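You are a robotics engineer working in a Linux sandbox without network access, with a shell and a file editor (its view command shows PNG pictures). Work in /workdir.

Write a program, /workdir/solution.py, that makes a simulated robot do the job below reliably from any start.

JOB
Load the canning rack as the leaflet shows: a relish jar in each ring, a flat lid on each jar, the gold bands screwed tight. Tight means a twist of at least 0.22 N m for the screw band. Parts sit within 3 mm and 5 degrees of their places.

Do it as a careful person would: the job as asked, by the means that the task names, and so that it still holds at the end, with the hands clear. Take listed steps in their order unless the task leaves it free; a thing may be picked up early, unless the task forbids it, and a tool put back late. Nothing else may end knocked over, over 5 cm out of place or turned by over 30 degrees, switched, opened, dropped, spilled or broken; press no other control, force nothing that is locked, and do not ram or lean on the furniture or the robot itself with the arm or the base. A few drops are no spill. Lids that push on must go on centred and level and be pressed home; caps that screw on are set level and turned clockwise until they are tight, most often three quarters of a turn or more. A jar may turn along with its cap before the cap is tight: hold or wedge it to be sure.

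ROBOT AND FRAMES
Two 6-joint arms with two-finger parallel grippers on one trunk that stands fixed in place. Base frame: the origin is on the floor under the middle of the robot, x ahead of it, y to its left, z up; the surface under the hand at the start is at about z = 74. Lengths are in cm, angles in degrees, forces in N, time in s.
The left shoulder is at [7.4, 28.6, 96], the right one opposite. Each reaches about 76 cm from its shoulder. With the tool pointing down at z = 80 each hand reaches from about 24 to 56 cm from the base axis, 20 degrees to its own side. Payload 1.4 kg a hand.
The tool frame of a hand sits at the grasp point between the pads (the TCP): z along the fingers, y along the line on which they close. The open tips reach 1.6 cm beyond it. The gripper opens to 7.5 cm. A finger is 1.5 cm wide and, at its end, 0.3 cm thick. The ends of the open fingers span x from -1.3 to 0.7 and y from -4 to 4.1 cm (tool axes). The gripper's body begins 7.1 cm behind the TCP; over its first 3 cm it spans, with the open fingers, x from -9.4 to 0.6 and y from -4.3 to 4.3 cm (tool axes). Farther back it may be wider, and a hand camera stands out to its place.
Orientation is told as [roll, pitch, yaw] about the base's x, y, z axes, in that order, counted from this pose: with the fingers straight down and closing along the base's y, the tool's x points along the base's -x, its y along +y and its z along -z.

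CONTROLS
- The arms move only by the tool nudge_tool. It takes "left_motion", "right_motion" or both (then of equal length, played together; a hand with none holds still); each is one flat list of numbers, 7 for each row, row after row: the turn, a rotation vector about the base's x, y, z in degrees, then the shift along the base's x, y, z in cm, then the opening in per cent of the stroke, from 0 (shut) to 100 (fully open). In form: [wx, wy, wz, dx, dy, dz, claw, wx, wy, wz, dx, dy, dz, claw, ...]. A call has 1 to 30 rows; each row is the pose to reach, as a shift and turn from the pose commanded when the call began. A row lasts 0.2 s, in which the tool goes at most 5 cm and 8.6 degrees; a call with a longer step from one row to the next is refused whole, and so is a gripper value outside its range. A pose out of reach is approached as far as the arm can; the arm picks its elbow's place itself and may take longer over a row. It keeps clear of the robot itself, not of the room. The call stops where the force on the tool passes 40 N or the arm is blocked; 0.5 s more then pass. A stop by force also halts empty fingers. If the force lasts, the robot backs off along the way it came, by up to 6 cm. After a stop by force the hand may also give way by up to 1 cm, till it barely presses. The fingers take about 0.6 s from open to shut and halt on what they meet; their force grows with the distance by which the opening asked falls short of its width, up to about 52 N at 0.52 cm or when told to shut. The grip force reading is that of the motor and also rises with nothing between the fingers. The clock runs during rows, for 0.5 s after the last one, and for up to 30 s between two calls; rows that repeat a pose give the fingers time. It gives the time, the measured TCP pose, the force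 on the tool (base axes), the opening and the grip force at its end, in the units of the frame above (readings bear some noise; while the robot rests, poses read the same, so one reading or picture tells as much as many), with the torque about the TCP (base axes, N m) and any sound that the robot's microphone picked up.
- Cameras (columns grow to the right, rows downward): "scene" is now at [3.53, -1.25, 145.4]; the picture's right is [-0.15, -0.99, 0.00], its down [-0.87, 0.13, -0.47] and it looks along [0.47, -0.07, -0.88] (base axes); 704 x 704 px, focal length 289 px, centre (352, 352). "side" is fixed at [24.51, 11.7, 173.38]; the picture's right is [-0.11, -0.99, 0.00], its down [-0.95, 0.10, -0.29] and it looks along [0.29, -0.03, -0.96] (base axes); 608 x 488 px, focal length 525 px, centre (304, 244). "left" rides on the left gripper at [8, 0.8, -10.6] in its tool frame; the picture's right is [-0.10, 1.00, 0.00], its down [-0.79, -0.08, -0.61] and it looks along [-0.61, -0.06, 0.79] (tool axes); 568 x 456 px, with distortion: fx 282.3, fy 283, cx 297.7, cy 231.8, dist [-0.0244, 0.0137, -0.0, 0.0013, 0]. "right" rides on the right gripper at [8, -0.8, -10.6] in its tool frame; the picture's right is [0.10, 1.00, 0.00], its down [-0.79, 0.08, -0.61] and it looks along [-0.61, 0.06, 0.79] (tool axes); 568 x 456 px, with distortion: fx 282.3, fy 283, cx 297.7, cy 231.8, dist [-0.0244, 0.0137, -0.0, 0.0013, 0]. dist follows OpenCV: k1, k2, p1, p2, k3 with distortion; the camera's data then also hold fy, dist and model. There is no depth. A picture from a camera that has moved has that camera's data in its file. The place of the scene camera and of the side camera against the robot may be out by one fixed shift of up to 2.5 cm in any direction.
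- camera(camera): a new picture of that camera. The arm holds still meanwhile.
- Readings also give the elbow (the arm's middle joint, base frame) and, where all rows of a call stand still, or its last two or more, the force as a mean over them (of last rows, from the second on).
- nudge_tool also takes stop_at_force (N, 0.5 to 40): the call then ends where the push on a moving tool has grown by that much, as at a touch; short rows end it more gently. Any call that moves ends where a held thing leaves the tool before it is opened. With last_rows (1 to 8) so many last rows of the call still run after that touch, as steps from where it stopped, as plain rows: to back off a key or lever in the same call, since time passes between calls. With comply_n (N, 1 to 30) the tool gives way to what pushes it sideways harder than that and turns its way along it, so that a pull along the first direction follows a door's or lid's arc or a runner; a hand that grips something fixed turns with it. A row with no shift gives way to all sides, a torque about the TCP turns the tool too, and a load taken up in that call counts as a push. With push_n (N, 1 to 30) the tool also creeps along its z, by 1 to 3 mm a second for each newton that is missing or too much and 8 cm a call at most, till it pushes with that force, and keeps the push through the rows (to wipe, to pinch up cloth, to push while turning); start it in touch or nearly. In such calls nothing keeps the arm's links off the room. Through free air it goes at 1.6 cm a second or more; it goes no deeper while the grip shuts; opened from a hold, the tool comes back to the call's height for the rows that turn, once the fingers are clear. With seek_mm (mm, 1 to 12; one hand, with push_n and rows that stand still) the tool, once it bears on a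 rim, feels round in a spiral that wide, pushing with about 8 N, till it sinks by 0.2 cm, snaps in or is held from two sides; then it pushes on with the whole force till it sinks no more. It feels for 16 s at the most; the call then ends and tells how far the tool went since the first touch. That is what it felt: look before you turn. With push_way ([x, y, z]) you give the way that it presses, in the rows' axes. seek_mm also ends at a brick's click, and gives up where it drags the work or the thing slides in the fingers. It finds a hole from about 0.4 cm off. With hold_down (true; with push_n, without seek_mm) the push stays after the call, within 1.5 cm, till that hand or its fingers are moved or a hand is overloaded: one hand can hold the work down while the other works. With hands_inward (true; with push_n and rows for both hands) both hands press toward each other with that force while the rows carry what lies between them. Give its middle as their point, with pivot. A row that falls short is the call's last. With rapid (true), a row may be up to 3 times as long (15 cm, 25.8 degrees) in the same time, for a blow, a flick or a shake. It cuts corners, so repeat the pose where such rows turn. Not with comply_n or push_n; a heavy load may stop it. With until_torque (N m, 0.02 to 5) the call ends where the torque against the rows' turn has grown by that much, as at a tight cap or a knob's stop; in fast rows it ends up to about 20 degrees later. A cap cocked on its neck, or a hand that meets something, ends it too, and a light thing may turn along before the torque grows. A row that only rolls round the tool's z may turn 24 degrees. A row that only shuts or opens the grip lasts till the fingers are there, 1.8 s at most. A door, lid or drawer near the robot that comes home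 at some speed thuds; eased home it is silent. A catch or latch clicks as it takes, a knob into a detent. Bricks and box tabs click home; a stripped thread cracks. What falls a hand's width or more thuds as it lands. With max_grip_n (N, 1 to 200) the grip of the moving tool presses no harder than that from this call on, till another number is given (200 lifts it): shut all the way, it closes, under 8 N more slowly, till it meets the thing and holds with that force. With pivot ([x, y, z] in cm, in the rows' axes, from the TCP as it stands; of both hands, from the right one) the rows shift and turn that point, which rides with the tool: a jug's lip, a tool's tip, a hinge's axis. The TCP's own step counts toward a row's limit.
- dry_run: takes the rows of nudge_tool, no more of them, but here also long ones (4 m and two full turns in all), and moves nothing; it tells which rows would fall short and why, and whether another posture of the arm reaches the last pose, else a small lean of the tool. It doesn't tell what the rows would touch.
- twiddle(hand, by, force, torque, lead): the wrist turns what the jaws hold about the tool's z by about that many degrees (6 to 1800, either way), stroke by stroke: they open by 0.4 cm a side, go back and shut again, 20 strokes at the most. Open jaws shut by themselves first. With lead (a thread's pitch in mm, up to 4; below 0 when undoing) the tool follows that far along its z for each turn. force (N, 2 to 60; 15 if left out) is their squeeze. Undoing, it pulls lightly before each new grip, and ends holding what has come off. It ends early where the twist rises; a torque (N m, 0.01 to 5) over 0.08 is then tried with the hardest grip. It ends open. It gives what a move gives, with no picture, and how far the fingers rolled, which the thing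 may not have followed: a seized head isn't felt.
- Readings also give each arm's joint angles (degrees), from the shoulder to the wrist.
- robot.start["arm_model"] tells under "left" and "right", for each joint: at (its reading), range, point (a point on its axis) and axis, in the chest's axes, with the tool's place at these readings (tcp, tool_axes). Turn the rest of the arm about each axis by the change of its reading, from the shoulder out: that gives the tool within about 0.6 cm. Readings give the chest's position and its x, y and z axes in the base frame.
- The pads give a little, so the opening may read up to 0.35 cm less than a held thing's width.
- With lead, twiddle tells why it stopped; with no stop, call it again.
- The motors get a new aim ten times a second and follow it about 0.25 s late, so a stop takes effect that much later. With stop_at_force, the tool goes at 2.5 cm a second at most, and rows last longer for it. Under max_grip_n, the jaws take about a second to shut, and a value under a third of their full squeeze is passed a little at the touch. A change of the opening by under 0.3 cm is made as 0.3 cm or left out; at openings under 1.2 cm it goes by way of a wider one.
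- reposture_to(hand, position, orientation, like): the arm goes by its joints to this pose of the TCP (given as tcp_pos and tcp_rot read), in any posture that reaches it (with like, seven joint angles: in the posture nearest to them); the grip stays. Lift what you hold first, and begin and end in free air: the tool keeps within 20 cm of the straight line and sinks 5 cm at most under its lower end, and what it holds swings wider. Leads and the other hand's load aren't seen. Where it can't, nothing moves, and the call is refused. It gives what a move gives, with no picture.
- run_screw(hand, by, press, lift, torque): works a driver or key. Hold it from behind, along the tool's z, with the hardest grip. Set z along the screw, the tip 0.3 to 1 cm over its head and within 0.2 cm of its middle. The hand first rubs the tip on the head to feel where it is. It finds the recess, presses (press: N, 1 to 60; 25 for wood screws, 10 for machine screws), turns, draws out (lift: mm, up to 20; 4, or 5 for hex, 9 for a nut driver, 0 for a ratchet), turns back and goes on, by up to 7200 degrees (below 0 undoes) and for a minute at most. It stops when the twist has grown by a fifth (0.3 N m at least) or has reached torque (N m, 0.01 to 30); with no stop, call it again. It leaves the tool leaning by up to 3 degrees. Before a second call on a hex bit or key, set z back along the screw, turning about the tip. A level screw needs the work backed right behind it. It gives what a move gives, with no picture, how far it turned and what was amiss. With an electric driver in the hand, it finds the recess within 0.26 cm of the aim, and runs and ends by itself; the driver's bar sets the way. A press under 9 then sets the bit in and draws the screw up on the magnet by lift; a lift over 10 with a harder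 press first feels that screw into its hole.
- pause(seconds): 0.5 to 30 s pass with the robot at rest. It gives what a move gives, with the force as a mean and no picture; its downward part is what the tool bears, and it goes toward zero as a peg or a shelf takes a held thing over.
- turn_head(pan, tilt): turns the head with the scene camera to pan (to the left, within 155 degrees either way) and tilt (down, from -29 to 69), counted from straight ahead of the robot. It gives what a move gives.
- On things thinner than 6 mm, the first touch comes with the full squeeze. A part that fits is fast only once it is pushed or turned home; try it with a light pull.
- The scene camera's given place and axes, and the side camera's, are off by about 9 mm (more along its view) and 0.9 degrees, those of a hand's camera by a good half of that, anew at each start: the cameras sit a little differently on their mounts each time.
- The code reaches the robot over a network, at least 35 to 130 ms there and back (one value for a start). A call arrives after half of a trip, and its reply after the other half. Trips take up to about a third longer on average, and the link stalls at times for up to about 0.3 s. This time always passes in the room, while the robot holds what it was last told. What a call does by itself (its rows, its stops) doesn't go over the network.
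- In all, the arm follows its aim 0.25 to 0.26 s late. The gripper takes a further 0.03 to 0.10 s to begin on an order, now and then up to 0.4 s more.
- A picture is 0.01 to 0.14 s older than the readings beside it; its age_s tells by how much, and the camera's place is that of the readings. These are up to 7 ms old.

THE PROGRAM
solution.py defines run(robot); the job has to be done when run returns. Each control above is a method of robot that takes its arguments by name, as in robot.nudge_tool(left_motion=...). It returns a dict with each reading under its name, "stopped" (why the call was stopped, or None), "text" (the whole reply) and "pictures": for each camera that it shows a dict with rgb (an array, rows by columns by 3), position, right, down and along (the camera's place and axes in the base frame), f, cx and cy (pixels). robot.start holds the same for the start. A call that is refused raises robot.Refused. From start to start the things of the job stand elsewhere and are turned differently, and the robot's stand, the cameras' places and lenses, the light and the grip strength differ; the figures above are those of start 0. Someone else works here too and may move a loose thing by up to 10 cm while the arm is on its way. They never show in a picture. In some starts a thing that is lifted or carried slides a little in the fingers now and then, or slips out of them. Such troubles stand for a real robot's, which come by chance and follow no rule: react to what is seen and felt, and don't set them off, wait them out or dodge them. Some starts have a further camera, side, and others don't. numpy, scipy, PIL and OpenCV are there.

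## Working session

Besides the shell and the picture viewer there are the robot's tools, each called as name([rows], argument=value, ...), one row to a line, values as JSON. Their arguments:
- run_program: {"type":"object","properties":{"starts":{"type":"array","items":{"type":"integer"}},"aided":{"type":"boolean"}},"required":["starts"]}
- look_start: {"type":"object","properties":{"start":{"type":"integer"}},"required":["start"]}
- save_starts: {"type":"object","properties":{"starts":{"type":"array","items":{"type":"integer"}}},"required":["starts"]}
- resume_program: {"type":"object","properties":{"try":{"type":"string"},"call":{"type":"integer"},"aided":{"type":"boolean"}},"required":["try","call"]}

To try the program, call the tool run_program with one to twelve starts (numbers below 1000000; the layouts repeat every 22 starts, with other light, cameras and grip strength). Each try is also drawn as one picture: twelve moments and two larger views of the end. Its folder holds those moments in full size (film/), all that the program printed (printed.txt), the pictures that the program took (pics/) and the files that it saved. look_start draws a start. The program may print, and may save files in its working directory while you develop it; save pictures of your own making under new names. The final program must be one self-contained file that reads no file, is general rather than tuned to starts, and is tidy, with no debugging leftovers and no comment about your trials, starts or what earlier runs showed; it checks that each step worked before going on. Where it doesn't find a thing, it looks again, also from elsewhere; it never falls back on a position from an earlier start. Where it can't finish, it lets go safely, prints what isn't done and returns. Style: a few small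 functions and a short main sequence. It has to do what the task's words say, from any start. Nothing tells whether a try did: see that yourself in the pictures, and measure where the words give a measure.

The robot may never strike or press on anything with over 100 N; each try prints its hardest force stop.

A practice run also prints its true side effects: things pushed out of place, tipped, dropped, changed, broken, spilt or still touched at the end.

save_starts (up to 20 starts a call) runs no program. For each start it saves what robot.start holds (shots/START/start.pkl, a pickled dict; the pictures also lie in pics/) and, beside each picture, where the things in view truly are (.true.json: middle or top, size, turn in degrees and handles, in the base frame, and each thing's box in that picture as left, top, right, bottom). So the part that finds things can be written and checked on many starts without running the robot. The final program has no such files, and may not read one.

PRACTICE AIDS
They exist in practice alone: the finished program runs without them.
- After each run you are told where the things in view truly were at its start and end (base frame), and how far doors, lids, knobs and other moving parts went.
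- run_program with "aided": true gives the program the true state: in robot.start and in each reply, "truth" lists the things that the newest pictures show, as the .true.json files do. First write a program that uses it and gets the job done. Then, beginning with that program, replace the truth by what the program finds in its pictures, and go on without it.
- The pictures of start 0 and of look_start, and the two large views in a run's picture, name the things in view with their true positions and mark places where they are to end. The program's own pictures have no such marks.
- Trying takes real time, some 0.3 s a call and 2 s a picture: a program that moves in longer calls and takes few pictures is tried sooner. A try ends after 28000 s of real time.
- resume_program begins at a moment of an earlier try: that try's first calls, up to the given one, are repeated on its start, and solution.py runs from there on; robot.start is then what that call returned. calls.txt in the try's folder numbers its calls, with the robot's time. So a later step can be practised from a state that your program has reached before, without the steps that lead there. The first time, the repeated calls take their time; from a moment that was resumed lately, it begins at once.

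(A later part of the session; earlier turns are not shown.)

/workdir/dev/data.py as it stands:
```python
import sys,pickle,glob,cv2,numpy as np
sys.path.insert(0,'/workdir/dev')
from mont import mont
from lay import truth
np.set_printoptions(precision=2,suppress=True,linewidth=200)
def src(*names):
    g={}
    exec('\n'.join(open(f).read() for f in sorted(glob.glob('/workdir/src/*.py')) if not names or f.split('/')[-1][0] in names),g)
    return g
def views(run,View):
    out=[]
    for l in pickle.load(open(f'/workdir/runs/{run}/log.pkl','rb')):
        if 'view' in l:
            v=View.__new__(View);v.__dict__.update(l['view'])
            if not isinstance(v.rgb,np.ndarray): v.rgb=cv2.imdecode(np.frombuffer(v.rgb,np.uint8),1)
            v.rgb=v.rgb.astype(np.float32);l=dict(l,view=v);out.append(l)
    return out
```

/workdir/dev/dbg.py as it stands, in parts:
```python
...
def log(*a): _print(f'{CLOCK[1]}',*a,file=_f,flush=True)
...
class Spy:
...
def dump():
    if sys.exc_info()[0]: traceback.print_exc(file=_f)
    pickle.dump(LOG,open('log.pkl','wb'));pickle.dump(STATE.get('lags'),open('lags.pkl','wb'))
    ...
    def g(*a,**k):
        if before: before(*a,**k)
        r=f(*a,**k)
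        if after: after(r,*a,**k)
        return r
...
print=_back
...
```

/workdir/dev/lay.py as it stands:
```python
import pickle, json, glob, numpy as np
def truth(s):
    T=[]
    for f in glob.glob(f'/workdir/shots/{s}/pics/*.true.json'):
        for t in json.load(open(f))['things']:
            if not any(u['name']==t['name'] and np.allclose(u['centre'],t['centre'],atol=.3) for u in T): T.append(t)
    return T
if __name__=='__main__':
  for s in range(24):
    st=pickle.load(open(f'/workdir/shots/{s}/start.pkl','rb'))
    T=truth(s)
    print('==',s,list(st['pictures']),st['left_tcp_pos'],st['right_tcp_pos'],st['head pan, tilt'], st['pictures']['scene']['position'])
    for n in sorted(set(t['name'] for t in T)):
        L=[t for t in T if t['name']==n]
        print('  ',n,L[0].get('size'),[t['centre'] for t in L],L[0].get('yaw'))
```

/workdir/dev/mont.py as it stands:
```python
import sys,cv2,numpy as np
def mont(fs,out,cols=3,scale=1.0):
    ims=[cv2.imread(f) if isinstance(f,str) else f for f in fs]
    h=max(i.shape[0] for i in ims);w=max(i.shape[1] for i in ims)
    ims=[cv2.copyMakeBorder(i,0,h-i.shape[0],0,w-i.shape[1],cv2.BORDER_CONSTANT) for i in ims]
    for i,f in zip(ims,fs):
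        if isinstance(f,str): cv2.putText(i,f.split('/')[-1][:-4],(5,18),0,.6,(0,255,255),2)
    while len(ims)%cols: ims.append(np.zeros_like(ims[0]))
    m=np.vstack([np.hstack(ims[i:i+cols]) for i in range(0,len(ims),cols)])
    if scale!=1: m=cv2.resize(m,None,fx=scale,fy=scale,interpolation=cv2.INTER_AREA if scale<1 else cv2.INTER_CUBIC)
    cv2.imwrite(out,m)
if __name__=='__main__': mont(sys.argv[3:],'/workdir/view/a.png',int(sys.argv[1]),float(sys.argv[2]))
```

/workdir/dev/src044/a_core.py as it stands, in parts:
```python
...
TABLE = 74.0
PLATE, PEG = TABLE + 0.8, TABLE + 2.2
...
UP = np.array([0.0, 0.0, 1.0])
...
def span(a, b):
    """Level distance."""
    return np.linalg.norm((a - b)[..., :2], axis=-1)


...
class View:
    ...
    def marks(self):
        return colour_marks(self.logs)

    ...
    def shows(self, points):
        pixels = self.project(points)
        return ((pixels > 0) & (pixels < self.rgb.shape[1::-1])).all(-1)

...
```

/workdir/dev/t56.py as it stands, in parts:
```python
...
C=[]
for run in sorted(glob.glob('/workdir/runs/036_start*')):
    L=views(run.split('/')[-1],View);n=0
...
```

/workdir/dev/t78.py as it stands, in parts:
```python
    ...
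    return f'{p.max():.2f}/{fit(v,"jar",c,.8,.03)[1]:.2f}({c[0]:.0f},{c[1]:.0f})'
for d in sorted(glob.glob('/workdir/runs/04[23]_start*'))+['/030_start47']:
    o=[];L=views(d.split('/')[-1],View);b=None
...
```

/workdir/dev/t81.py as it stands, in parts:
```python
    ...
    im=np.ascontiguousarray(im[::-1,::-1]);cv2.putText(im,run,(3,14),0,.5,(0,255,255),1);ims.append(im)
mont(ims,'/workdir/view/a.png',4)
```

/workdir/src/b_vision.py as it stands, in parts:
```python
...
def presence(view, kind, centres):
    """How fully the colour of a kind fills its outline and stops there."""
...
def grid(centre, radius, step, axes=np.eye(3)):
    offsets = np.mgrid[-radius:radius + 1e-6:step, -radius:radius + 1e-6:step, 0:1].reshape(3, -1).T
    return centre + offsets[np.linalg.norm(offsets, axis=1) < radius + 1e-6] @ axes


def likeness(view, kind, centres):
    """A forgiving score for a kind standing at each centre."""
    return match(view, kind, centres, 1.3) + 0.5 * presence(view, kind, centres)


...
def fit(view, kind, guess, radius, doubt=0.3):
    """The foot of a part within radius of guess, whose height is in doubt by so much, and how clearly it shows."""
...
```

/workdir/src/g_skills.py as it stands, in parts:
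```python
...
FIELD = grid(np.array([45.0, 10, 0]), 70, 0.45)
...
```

```bash
cd /workdir/dev; python3 - <<'E'
from data import *
globals().update(src())
L=views('046_start91',View)
ims=[]
c=np.array([32.4,41,PLATE])
for i in range(4):
    v=L[i]['view'];g=grid(c,5,.5);p=presence(v,'rack',g);F=FIELD[::3]+UP*PLATE;F=F[v.shows(F)];q=np.concatenate([presence(v,'rack',f) for f in np.array_split(F,6)])
    print(i,p.max(),g[np.argmax(p)],q.max(),F[np.argmax(q)],q[span(F,c)>12].max())
    if i<2: ims+=[v.rgb[...,::-1].astype(np.uint8),np.repeat((v.marks[...,2:]*255).astype(np.uint8),3,2)]
mont(ims,'/workdir/view/a.png',4)
for d in sorted(glob.glob('/workdir/runs/04[2356]_start*')):
    L=views(d.split('/')[-1],View);l=L[0];v=l['view'];c=[np.array(t['centre']) for t in l['truth'] if 'rack' in t['name']][0]*[1,1,0]+UP*PLATE
    F=FIELD[::3]+UP*PLATE;F=F[v.shows(F)];q=np.concatenate([presence(v,'rack',f) for f in np.array_split(F,6)]);far=span(F,c)>8
    print(d[-8:],c[:2],'%.2f %.2f'%(q[~far].max(),q[far].max()),F[far][np.argmax(q[far])][:2])
E
```

```text
0 0.35886002 [30.9 39.  74.8] 0.3468255 [30.8  38.55 74.8 ] 0.17191799
1 0.31075823 [31.9 39.5 74.8] 0.32267487 [31.7  39.45 74.8 ] 0.27475172
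2 0.26508224 [31.4 38.  74.8] 0.25143498 [31.25 38.1  74.8 ] 0.18505755
3 0.33636922 [32.4 39.5 74.8] 0.32771122 [32.15 39.45 74.8 ] 0.1757665
_start44 [57.5  0.4] 0.93 0.25 [ 18.2 -36.6]
_start50 [47.6 -1.7] 0.98 0.25 [ 13.7 -42.9]
_start56 [44.3  4.9] 0.84 0.22 [ 11.  -33.9]
_start58 [53.3  5.5] 0.91 0.20 [ 38.  -58.2]
_start59 [44.5 -5.8] 0.99 0.25 [ 11.45 -42.9 ]
_start63 [48.1 -5.4] 0.93 0.22 [ 13.25 -43.35]
_start64 [55.5  8.1] 0.96 0.24 [ 23.15 -27.6 ]
_start65 [30.9 18.3] 0.96 0.19 [39.8  -7.35]
_start66 [57.5  0.4] 0.84 0.22 [ 15.5  -38.85]
_start71 [55.1 -1.9] 0.88 0.23 [ 15.05 -38.85]
_start72 [47.6 -1.7] 0.95 0.23 [ 13.25 -40.65]
_start73 [38.5 35. ] 0.90 0.20 [ 5.6 51.6]
_start76 [54.2  3.5] 0.82 0.28 [ 32.6  -57.75]
_start80 [53.3  5.5] 0.89 0.19 [ 44.3 -20.4]
_start83 [48.4  1.1] 0.95 0.20 [ 33.05 -18.6 ]
_start85 [48.1 -5.4] 0.94 0.21 [ 13.7  -44.25]
_start47 [32.4 41. ] 0.46 0.23 [ 7.4 50.7]
_start69 [32.4 41. ] 0.45 0.17 [35.75 16.5 ]
start100 [44.3  4.9] 0.94 0.22 [ 33.5  -57.75]
start102 [53.3  5.5] 0.86 0.19 [ 6.05 59.7 ]
start106 [49.6 16.7] 0.59 0.18 [ 37.1 -19.5]
start107 [48.1 -5.4] 0.85 0.20 [ 33.05 -30.75]
_start91 [32.4 41. ] 0.35 0.17 [35.3  16.05]
_start94 [47.6 -1.7] 0.98 0.23 [ 13.7  -41.55]
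_start95 [38.5 35. ] 0.92 0.18 [31.7  12.45]
_start98 [54.2  3.5] 0.89 0.28 [ 33.5  -57.75]
```

View /workdir/view/a.png

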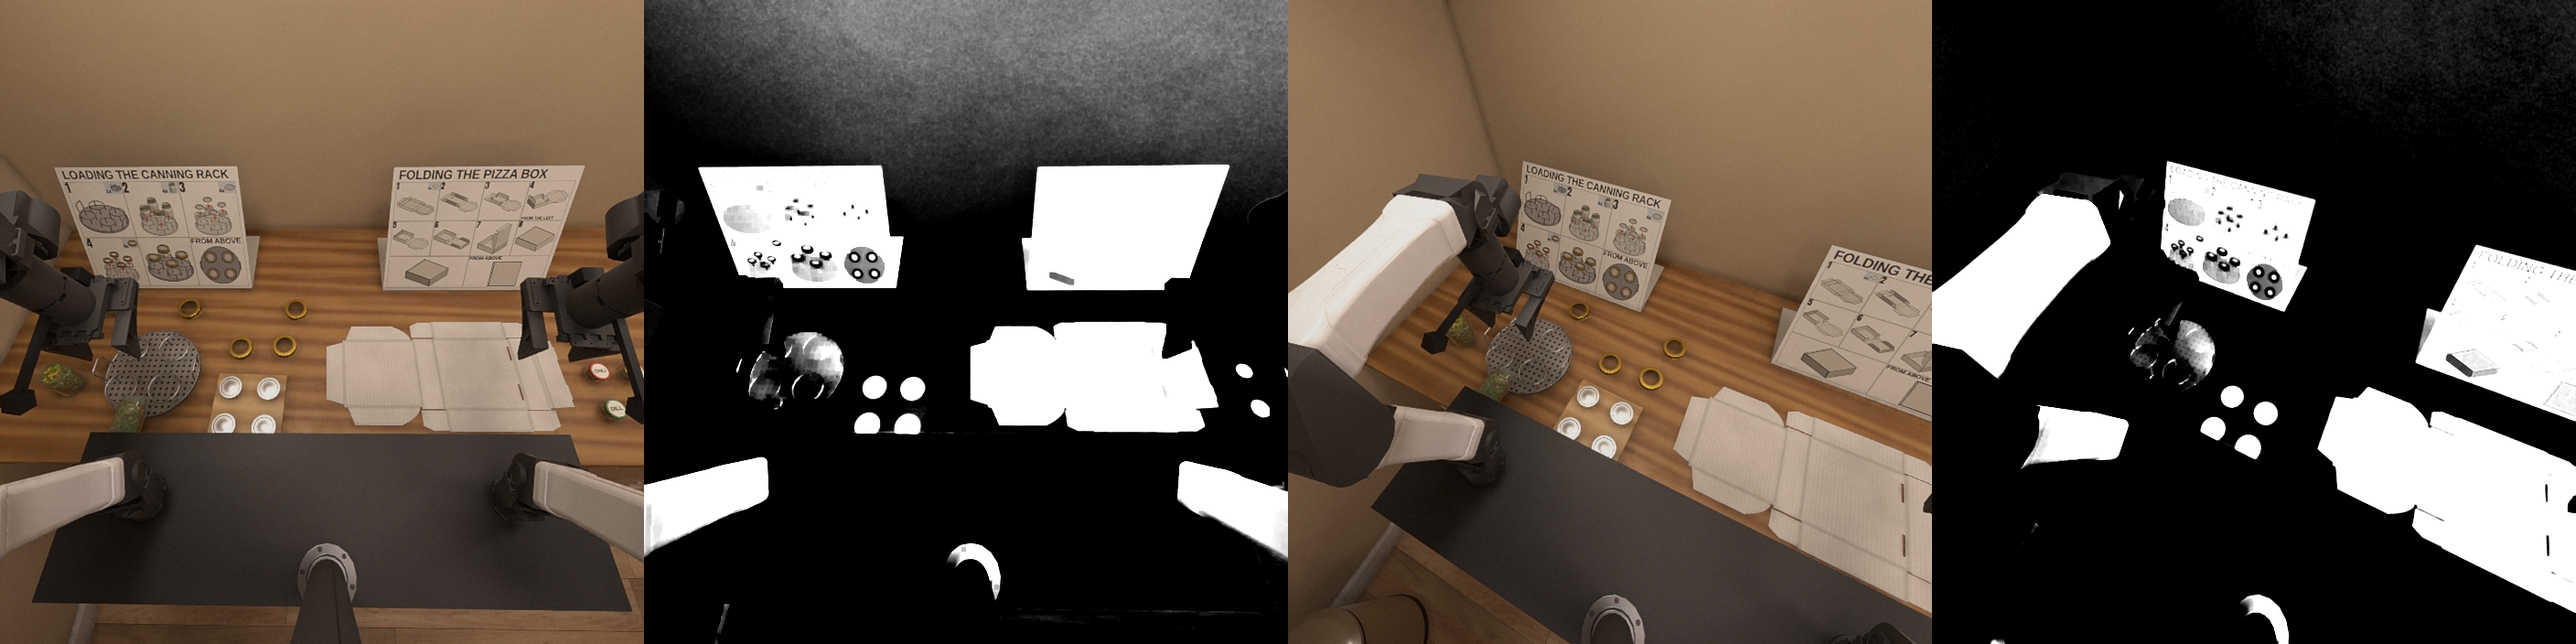

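```bash
cd /workdir/dev; cat > t82.py <<'E'
from data import *
globals().update(src())
def grey(v,lo,w0):
    red,green,blue=v.logs;bright=np.percentile(red,90);lit=(red>bright-.7)&(red<5.54)
    warmth=red-blue-min(np.percentile((red-blue)[lit],3),.25)
    shine=cv2.morphologyEx(blue,cv2.MORPH_CLOSE,np.ones((5,5)))-bright
    return np.clip((w0-warmth)/.2,0,1)*np.clip((shine+lo)/.35,0,1)
F0=FIELD[::3]+UP*PLATE;R={}
runs=sorted(glob.glob('/workdir/runs/04[2356]_start*'))+sorted(glob.glob('/workdir/runs/036_start*'))+['/030_start47']
for d in runs:
    L=views(d.split('/')[-1],View);l=L[0];v=l['view'];c=[np.array(t['centre']) for t in l['truth'] if 'rack' in t['name']][0]*[1,1,0]+UP*PLATE
    F=F0[v.shows(F0)];far=span(F,c)>8;o=''
    for k in((.9,.36),(1.25,.36),(1.5,.36),(1.5,.45)):
        v.marks[...,2]=grey(v,*k);q=np.concatenate([presence(v,'rack',f) for f in np.array_split(F,6)])
        R.setdefault(k,[]).append((q[~far].max(),q[far].max()));o+=f'  {q[~far].max():.2f} {q[far].max():.2f} {(F[~far][np.argmax(q[~far])]-c)[:2]}'
    if R[.9,.36][-1][0]<.8: print(d[-11:],o)
for k,r in R.items(): r=np.array(r);print(k,np.percentile(r[:,0],[0,5,50]),np.percentile(r[:,1],[50,95,100]))
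E
timeout 550 python3 t82.py
```

```text
045_start47   0.46 0.23 [ 0.2 -0.2]  0.70 0.18 [ 0.2  -1.55]  0.72 0.18 [ 0.2  -1.55]  0.71 0.10 [ 0.2  -1.55]
045_start69   0.45 0.17 [-0.7  -1.55]  0.80 0.17 [ 0.65 -1.55]  0.78 0.17 [-0.25 -1.55]  0.77 0.11 [ 0.65 -1.55]
46_start106   0.59 0.18 [-0.8  0.7]  0.98 0.17 [-0.8  0.7]  0.98 0.17 [-0.8  0.7]  0.96 0.19 [-0.8  0.7]
046_start91   0.35 0.17 [-1.6  -2.45]  0.64 0.18 [-0.25 -1.55]  0.70 0.18 [-0.25 -1.55]  0.74 0.09 [-0.25 -1.55]
036_start51   0.75 0.28 [ 1.3 -0.5]  0.95 0.24 [ 1.3 -0.5]  0.93 0.30 [1.75 0.4 ]  0.95 0.29 [ 2.2  -0.05]
036_start54   0.75 0.22 [0.45 1.3 ]  0.94 0.19 [0.45 1.3 ]  0.94 0.19 [0.45 1.3 ]  0.95 0.13 [0.   0.85]
030_start47   0.45 0.21 [-0.25 -0.2 ]  0.72 0.18 [ 0.2  -1.55]  0.75 0.18 [ 0.2  -1.55]  0.73 0.11 [ 0.2  -1.55]
(0.9, 0.36) [0.35 0.45 0.91] [0.22 0.29 0.37]
(1.25, 0.36) [0.64 0.72 0.96] [0.19 0.26 0.28]
(1.5, 0.36) [0.7  0.75 0.96] [0.18 0.24 0.3 ]
(1.5, 0.45) [0.71 0.74 0.95] [0.15 0.23 0.29]
```

```bash
cd /workdir; sed -n '/^1[5-9][0-9] STEP/,$p' runs/046_start106/out.txt | cut -c1-200 | head -75; echo; grep -a -A22 "STEP \[1, 0, 1, 1\]" runs/046_start100/out.txt | head -50 | cut -c1-200
```

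```text
171 STEP [1, 2, 2, 2]
171 NEXT lid [ 34.86 -28.29  76.21] r p20 h3 c4.1 ring 0
175  note#45  l(35,-28)0.5 [0, 1, 4]
175  plan r p20 h4 c4.2 -> None
177    fit#46 lid moved [ 0.24 -0.1  -0.27] s0.82 err [ 0.47  0.31 -0.34] t0
180    shut w4.95 trim[ 0.15  0.01 -0.02]
181  SETDOWN [ 56. -15.  74.] 16.69924423399362
187 STEP [1, 2, 2, 2]
187 NEXT lid [ 56. -15.  74.] l p45 h-42 c3.2 ring 0
191  note#47  l(54,-13)3.3 b(59,-3)0.7 b(64,-21)0.8 b(55,-23)0.7 [0, 1, 4]
191  plan l p45 h-42 c5.8 -> l p45 h64 c5.4
193    fit#48 lid moved [-0.46  1.17 -0.46] s0.48 err [-2.12  4.    1.69] t0
195 TROUBLE the left hand has no proper hold (width 0.04 cm) @ ['work', 'load_next', 'pick_up', 'grasp', 'shut']
202    sight#49 True err [-0.29  0.72 -0.02] 0.7
202   rings [1, 2, 2, 2] [0.65 0.27 0.43] [0.5  0.92 0.48] [0.42 0.47 0.33] [0.56 0.65 0.41]
204  note#50  l(54,-15)2.1 b(59,-3)0.9 b(54,-23)0.9 b(63,-21)1.1 b(29,2)0.5 [0, 1, 4]
204 RECOVERED [1, 2, 2, 2]
204 STEP [1, 2, 2, 2]
204 NEXT lid [ 54.03 -14.83  76.2 ] l p45 h-73 c10.7 ring 0
207  note#51  l(55,-13)2.9 b(59,-3)0.8 b(64,-21)0.8 b(55,-23)0.7 [0, 1, 4]
207  plan l p45 h-72 c10.4 -> l p45 h63 c5.4
209    fit#52 lid moved [ 0.2   1.58 -0.34] s0.41 err [-0.79  4.29  1.81] t0
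214 TROUBLE the left hand has no proper hold (width 0.0 cm) @ ['work', 'load_next', 'pick_up', 'grasp', 'shut']
221    sight#53 True err [-0.3   0.68 -0.05] 0.7
221   rings [1, 2, 2, 2] [0.66 0.28 0.43] [0.51 0.92 0.46] [0.44 0.43 0.35] [0.55 0.56 0.41]
223  note#54  l(54,-15)2.1 b(59,-3)0.9 b(54,-23)0.9 b(63,-21)1.1 b(29,2)0.5 [0, 1, 4]
223 RECOVERED [1, 2, 2, 2]
223 STEP [1, 2, 2, 2]
223 NEXT lid [ 54.06 -14.84  76.2 ] l p45 h-13 c13.8 ring 0
226  note#55  l(54,-14)2.8 b(55,-23)0.8 b(59,-3)0.8 b(64,-21)0.9 [0, 1, 4]
226  plan l p45 h-13 c13.3 -> l p45 h63 c5.4
228    fit#56 lid moved [-1.26 -0.06 -0.45] s0.45 err [-3.1   2.01  1.7 ] t0
230 TROUBLE the left hand has no proper hold (width 0.0 cm) @ ['work', 'load_next', 'pick_up', 'grasp', 'shut']
237    sight#57 True err [-0.31  0.69 -0.06] 0.7
237   rings [1, 2, 2, 2] [0.66 0.29 0.43] [0.5  0.92 0.46] [0.43 0.46 0.35] [0.56 0.57 0.41]
239  note#58  l(54,-15)2.1 b(54,-23)0.9 b(59,-3)0.9 b(63,-21)1.1 b(29,2)0.5 [0, 1, 4]
239 RECOVERED [1, 2, 2, 2]
239 STEP [1, 2, 2, 2]
239 NEXT lid [ 54.03 -14.81  76.2 ] l p45 h-43 c18.0 ring 0
242  note#59  l(54,-14)2.8 b(59,-3)0.7 b(55,-23)0.7 b(64,-21)0.8 [0, 1, 4]
242  plan l p45 h-42 c17.8 -> l p45 h63 c5.4
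244    fit#60 lid moved [-0.75  1.13 -0.35] s0.41 err [-2.29  3.46  1.8 ] t0
246 TROUBLE the left hand has no proper hold (width 0.0 cm) @ ['work', 'load_next', 'pick_up', 'grasp', 'shut']
253    sight#61 True err [-0.33  0.74 -0.06] 0.8
253   rings [1, 2, 2, 2] [0.65 0.29 0.43] [0.51 0.92 0.47] [0.42 0.46 0.36] [0.56 0.63 0.41]
255  note#62  l(54,-15)2.1 b(59,-3)0.9 b(54,-23)0.9 b(63,-21)1.1 b(29,2)0.5 [0, 1, 4]
255 RECOVERED [1, 2, 2, 2]
255 STEP [1, 2, 2, 2]
255 NEXT lid [ 54.03 -14.82  76.2 ] l p45 h-73 c22.7 ring 0
258  note#63  l(55,-14)2.8 b(59,-3)0.7 b(64,-21)0.8 b(55,-23)0.7 [0, 1, 4]
258  plan l p45 h-72 c22.4 -> l p45 h63 c5.4
261    fit#64 lid moved [ 0.14  1.8  -0.28] s0.41 err [-0.92  4.39  1.87] t0
265 TROUBLE the left hand has no proper hold (width 0.0 cm) @ ['work', 'load_next', 'pick_up', 'grasp', 'shut']
272    sight#65 True err [-0.3   0.7  -0.07] 0.7
272   rings [1, 2, 2, 2] [0.64 0.28 0.43] [0.5  0.92 0.47] [0.42 0.48 0.36] [0.55 0.55 0.4 ]
274  note#66  l(54,-15)2.1 b(59,-3)0.9 b(54,-23)0.9 b(63,-21)1.1 b(29,2)0.5 [0, 1, 4]
274 RECOVERED [1, 2, 2, 2]
274 STEP [1, 2, 2, 2]
274 NEXT lid [ 54.03 -14.84  76.2 ] l p45 h-13 c25.8 ring 0
277  note#67  l(54,-14)2.8 b(55,-23)0.8 b(59,-3)0.8 b(64,-21)0.9 [0, 1, 4]
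277  plan l p45 h-13 c25.3 -> l p45 h63 c5.4
279    fit#68 lid moved [-1.53  0.31 -0.31] s0.46 err [-3.39  2.42  1.84] t0
282 TROUBLE the left hand has no proper hold (width 0.0 cm) @ ['work', 'load_next', 'pick_up', 'grasp', 'shut']
289    sight#69 True err [-0.33  0.71 -0.06] 0.7
289   rings [1, 2, 2, 2] [0.63 0.28 0.41] [0.5  0.93 0.47] [0.43 0.52 0.36] [0.56 0.56 0.42]
291  note#70  l(54,-15)2.2 b(59,-3)0.9 b(54,-23)1.0 b(63,-21)1.1 b(29,2)0.5 [0, 1, 4]
291 RECOVERED [1, 2, 2, 2]
291 STEP [1, 2, 2, 2]
291 NEXT lid [ 53.91 -14.77  76.2 ] l p45 h-43 c29.9 ring 0
294  note#71  l(54,-14)2.8 b(59,-3)0.7 b(55,-23)0.7 b(64,-21)0.8 [0, 1, 4]
294  plan l p45 h-42 c29.8 -> l p45 h63 c5.4
297    fit#72 lid moved [-0.76  1.02 -0.39] s0.42 err [-2.26  3.39  1.76] t0
301 TROUBLE the left hand has no proper hold (width 0.0 cm) @ ['work', 'load_next', 'pick_up', 'grasp', 'shut']
308    sight#73 True err [-0.28  0.74 -0.06] 0.8
308   rings [1, 2, 2, 2] [0.65 0.29 0.42] [0.5  0.93 0.45] [0.44 0.41 0.33] [0.56 0.55 0.43]

79 STEP [1, 0, 1, 1]
79 NEXT jar [79.17 13.23 74.  ] lN p68 h-13 c8.1 ring 1
82  note#22  j(80,15)1.4 [1, 4, 4]
82  plan l p68 h-12 c12.1 -> None
85    fit#23 jar moved [-0.01 -0.14  0.12] s0.34 err [-0.15  1.24  0.12] t0
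90 TROUBLE the left hand has no proper hold (width 0.0 cm) @ ['work', 'load_next', 'pick_up', 'grasp', 'shut']
97    sight#24 True err [-0.23  0.51 -0.09] 0.6
97   rings [1, 0, 1, 1] [0.58 0.35 0.38] [0.19 0.07 0.11] [0.58 0.26 0.29] [0.6  0.37 0.24]
99  note#25  j(81,16)0.9 l(25,-3)1.0 l(31,-9)1.2 l(25,-15)1.3 l(19,-9)1.0 b(29,-26)1.8 b(38,-16)1.5 b(51,-21)1.6 b(55,-32)1.7 [1, 4, 4]
99 RECOVERED [1, 0, 1, 1]
99 STEP [1, 0, 1, 1]
99 NEXT jar [81.41 16.46 74.  ] l p72 h-10 c15.2 ring 1
102  note#26  j(82,18)1.0 [1, 4, 4]
102 TROUBLE the left hand cannot get at the jar @ ['work', 'load_next', 'plan_for']
109    sight#27 True err [-0.21  0.5  -0.08] 0.6
109   rings [1, 0, 1, 1] [0.58 0.37 0.36] [0.17 0.11 0.11] [0.59 0.38 0.33] [0.54 0.17 0.2 ]
111  note#28  j(81,16)1.1 l(25,-3)1.0 l(31,-9)1.2 l(25,-15)1.3 l(19,-9)1.0 b(29,-26)1.8 b(38,-16)1.5 b(51,-21)1.6 b(55,-32)1.7 [1, 4, 4]
111 RECOVERED [1, 0, 1, 1]
111 STEP [1, 0, 1, 1]
111 NEXT jar [81.24 16.4  74.  ] l p72 h-10 c15.1 ring 1
114  note#29  j(82,18)1.1 [1, 4, 4]
114 TROUBLE the left hand cannot get at the jar @ ['work', 'load_next', 'plan_for']
121    sight#30 True err [-0.2   0.51 -0.08] 0.6
121   rings [1, 0, 1, 1] [0.58 0.36 0.38] [0.18 0.11 0.1 ] [0.6  0.39 0.33] [0.54 0.18 0.18]
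123  note#31  j(81,16)1.0 l(25,-3)1.0 l(31,-9)1.2 l(25,-15)1.3 l(19,-9)1.0 b(29,-26)1.8 b(38,-16)1.5 b(51,-21)1.6 b(55,-32)1.8 [1, 4, 4]
123 RECOVERED [1, 0, 1, 1]
123 STEP [1, 0, 1, 1]
123 NEXT jar [81.34 16.47 74.  ] l p72 h-10 c15.1 ring 1
126  note#32  j(82,18)1.1 [1, 4, 4]
126 TROUBLE the left hand cannot get at the jar @ ['work', 'load_next', 'plan_for']
133    sight#33 True err [-0.21  0.49 -0.07] 0.6
133   rings [1, 0, 1, 1] [0.57 0.36 0.37] [0.18 0.11 0.09] [0.59 0.43 0.34] [0.54 0.18 0.18]
135  note#34  j(81,17)1.0 l(25,-3)1.0 l(31,-9)1.1 l(25,-15)1.3 l(19,-9)1.0 b(29,-26)1.8 b(38,-16)1.5 b(51,-21)1.6 b(55,-32)1.7 [1, 4, 4]
135 RECOVERED [1, 0, 1, 1]
135 STEP [1, 0, 1, 1]
135 NEXT jar [81.33 16.51 74.  ] l p72 h-10 c15.1 ring 1
138  note#35  j(82,18)1.0 [1, 4, 4]
138 TROUBLE the left hand cannot get at the jar @ ['work', 'load_next', 'plan_for']
145    sight#36 True err [-0.22  0.48 -0.08] 0.6
145   rings [1, 0, 1, 1] [0.59 0.35 0.37] [0.19 0.11 0.1 ] [0.6  0.4  0.34] [0.54 0.18 0.16]
147  note#37  j(81,16)0.9 l(25,-3)1.0 l(31,-9)1.2 l(25,-15)1.3 l(19,-9)1.0 b(29,-26)1.8 b(38,-16)1.5 b(51,-21)1.6 b(55,-32)1.8 [1, 4, 4]
147 RECOVERED [1, 0, 1, 1]
147 STEP [1, 0, 1, 1]
147 NEXT jar [81.37 16.41 74.  ] l p72 h-10 c15.2 ring 1
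150  note#38  j(82,18)1.0 [1, 4, 4]
150 TROUBLE the left hand cannot get at the jar @ ['work', 'load_next', 'plan_for']
157    sight#39 True err [-0.16  0.49 -0.08] 0.7
157   rings [1, 0, 1, 1] [0.58 0.38 0.38] [0.17 0.14 0.1 ] [0.58 0.4  0.34] [0.53 0.17 0.18]
159  note#40  j(81,16)1.0 l(25,-3)1.0 l(31,-9)1.2 l(25,-15)1.3 l(19,-9)1.1 b(29,-26)1.8 b(38,-16)1.5 b(51,-21)1.6 b(55,-32)1.8 [1, 4, 4]
159 RECOVERED [1, 0, 1, 1]
```

```bash
cd /workdir/dev; cat > t83.py <<'E'
from data import *
globals().update(src())
R=[]
for d in sorted(glob.glob('/workdir/runs/04[0-6]_start*/log.pkl'))+sorted(glob.glob('/workdir/runs/03[79]_start*/log.pkl')):
    run=d.split('/')[-2]
    if int(run[2])%2!=int(sys.argv[1]): continue
    for i,l in enumerate(views(run,View)):
        if l['tag'] not in('find_again','survey'): continue
        v=l['view']
        for t in l['truth']:
            c=np.array(t['centre'])
            if t['name']!='flat lid' or c[2]>78 or t['tilt']>5 or not v.shows(c): continue
            lk=[];sh=[]
            for z in(PEG,TABLE):
                p=v.point+(c-v.point)*(z-v.point[2])/(c[2]-v.point[2]);g=grid(p,2.4,.3);s=likeness(v,'lid',g);lk.append(s.max())
                if lk[0]<.35: break
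                sh.append(fit(v,'lid',g[np.argmax(s)],.8,.03)[1])
            if max(lk)>.55: R.append((c[2]>75,*lk,*sh,np.linalg.norm(c-v.point),run,i,c))
pickle.dump(R,open(f'/tmp/lv{sys.argv[1]}.pkl','wb'))
E
(timeout 560 python3 t83.py 0 & timeout 560 python3 t83.py 1; wait); python3 - <<'E'
import pickle,numpy as np
np.set_printoptions(precision=2,suppress=True,linewidth=200)
R=sum((pickle.load(open(f'/tmp/lv{i}.pkl','rb')) for i in(0,1)),[])
for peg in(True,False):
    r=[x for x in R if x[0]==peg];a=np.array([x[1:6] for x in r],float)
    print(peg,len(r),'lik',np.percentile(a[:,0]-a[:,1],[0,5,50,95,100]),'sharp',np.percentile(a[:,2]-a[:,3],[0,5,50,95,100]))
    for x in sorted(r,key=lambda x:(x[3]-x[4])*(1 if peg else -1))[:10]: print('   ',np.array(x[1:6],float),*x[6:])
E
```

```text
True 335 lik [-0.09  0.02  0.16  0.28  0.37] sharp [-0.07  0.13  0.28  0.37  0.44]
    [ 0.7   0.77  0.42  0.49 36.57] 042_start58 22 [ 38.5 -24.4  76.4]
    [ 0.69  0.71  0.41  0.46 35.53] 046_start102 26 [ 37.  -15.9  76.4]
    [ 0.74  0.83  0.47  0.49 35.87] 042_start58 22 [ 30.2 -25.8  76.4]
    [ 0.73  0.77  0.45  0.46 50.14] 037_start45 13 [ 34.1 -11.1  76.4]
    [ 0.73  0.49  0.42  0.37 31.13] 046_start106 37 [ 34.3 -28.3  76.4]
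    [ 0.5   0.56  0.34  0.28 40.23] 042_start58 19 [ 37.  -15.9  76.4]
    [ 0.7   0.73  0.51  0.45 29.6 ] 042_start58 23 [ 37.  -15.9  76.4]
    [ 0.51  0.57  0.5   0.42 20.03] 037_start46 25 [ 29.7 -14.9  76.4]
    [ 0.78  0.64  0.55  0.47 30.09] 042_start58 40 [ 38.5 -24.4  76.4]
    [ 0.65  0.63  0.6   0.5  19.88] 046_start94 29 [ 24.7 -10.3  76.4]
False 16 lik [-0.28 -0.27 -0.13  0.01  0.01] sharp [-0.36 -0.35 -0.17 -0.03 -0.03]
    [ 0.87  0.98  0.57  0.6  34.03] 046_start106 67 [ 55.7 -16.1  74.2]
    [ 0.87  0.96  0.57  0.6  34.  ] 046_start106 55 [ 55.7 -16.1  74.2]
    [ 1.05  1.09  0.68  0.72 33.73] 046_start106 59 [ 55.7 -16.1  74.2]
    [ 1.06  1.09  0.68  0.73 34.03] 046_start106 71 [ 55.7 -16.1  74.2]
    [ 1.03  1.09  0.66  0.72 32.26] 046_start106 47 [ 55.7 -16.1  74.2]
    [ 1.09  1.08  0.66  0.74 32.95] 046_start106 51 [ 55.7 -16.1  74.2]
    [ 1.09  1.08  0.65  0.74 33.23] 046_start106 63 [ 55.7 -16.1  74.2]
    [ 1.07  1.08  0.64  0.74 33.11] 046_start106 75 [ 55.7 -16.1  74.2]
    [ 0.83  1.09  0.54  0.79 22.58] 043_start83 49 [32.2  4.7 74.2]
    [ 0.87  1.01  0.56  0.82 23.12] 037_start49 57 [ 45.8 -33.3  74.2]
```

```bash
cd /workdir; sed -n '84,92p' runs/046_start100/calls.txt | cut -c1-300; grep -a -B1 -A8 "NEXT jar \[\(79\|80\)" runs/0[34]*_start{56,12,34}/out.txt | cut -c1-190 | head -70; cd dev; python3 - <<'E'
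from data import *
globals().update(src())
lags=pickle.load(open('/workdir/runs/046_start100/lags.pkl','rb'))
for l in lags:
    if l[2][0]>70: print(l)
s=pickle.load(open('/workdir/shots/12/start.pkl','rb'));print([(j['range']) for j in s['arm_model']['left']['joints']] if 'joints' in s['arm_model']['left'] else s['arm_model']['left'])
E
python3 ov.py full 046_start100 22 23 26
```

```text
84 175.2 s nudge_tool
85 175.4 s camera
86 178.2 s nudge_tool
87 179.3 s nudge_tool
88 180.4 s nudge_tool
89 181.4 s nudge_tool
90 183.6 s nudge_tool
91 184.7 s nudge_tool
92 185.7 s nudge_tool
runs/042_start56/out.txt-89 STEP [1, 0, 1, 1]
runs/042_start56/out.txt:89 NEXT jar [79.67 13.97 74.  ] lN p72 h-12 c11.9 ring 1
runs/042_start56/out.txt-92  note#26  j(80,15)1.5 [1, 4, 4]
runs/042_start56/out.txt-92  plan lN p72 h-12 c12.2 -> None
runs/042_start56/out.txt-94    fit#27 jar moved [-0.25 -0.09  0.34] s0.32 err [-0.11  1.37  0.34] t0
runs/042_start56/out.txt-96    shut w5.02 trim[0. 0. 0.]
runs/042_start56/out.txt-97  SETDOWN [57. 18. 74.] -13.240519915187205
runs/042_start56/out.txt-107 STEP [1, 0, 1, 1]
runs/042_start56/out.txt-107 NEXT jar [57. 18. 74.] l p20 h-13 c0.0 ring 1
runs/042_start56/out.txt-110  note#28  j(57,18)0.9 [1, 4, 4]
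('left', None, array([74.19, 15.91, 83.4 ]), array([-0.27, -0.15,  0.05]), array([0., 0., 0., 0., 0., 0.]), {'speed': 18, 'rest': 2}, [-2.2, -0.6, 0.6])
('left', None, array([78.27, 14.93, 81.83]), array([-0.07,  0.14, -0.62]), array([ 0.19,  0.11, -0.03, -0.1 , -0.28,  0.12]), {'speed': 4, 'rest': 2}, [-8.4, 1.4, 0.1])
('left', None, array([78.3 , 14.88, 81.96]), array([-0.08,  0.06, -0.27]), array([0., 0., 0., 0., 0., 0.]), {}, [-3.3, 0.5, 0.1])
{'at': [31.61, 16.85, 0.0, 80.47, 82.43, 89.81, 31.4], 'range': [[-148.0, 173.0], [-88.0, 118.0], [0.0, 0.0], [2.0, 175.0], [-88.0, 88.0], [2.0, 178.0], [-118.0, 118.0]], 'point': [[6.0, 30.0, -4.09], [7.7, 28.95, 0.0], [7.7, 28.95, 0.0], [14.22, 24.94, 25.27], [35.56, 11.8, 28.1], [38.96, 9.72, 20.72], [35.6, 11.77, 17.17]], 'axis': [[0.0, 0.0, -1.0], [0.5241, 0.8517, 0.0], [0.0, 0.0, 0.0], [0.5241, 0.8517, 0.0], [0.5241, 0.8517, 0.0], [0.8516, -0.5241, 0.0044], [-0.002, 0.0052, 1.0]], 'slides': [False, False, False, False, False, False, False], 'tcp': [31.23, 11.72, 4.06], 'tool_axes': [[-1.0, 0.0037, -0.002], [0.0037, 1.0, -0.0051], [0.002, -0.0052, -1.0]]}grep: runs/0[34]*_start12/out.txt: No such file or directory
grep: runs/0[34]*_start34/out.txt: No such file or directory
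```

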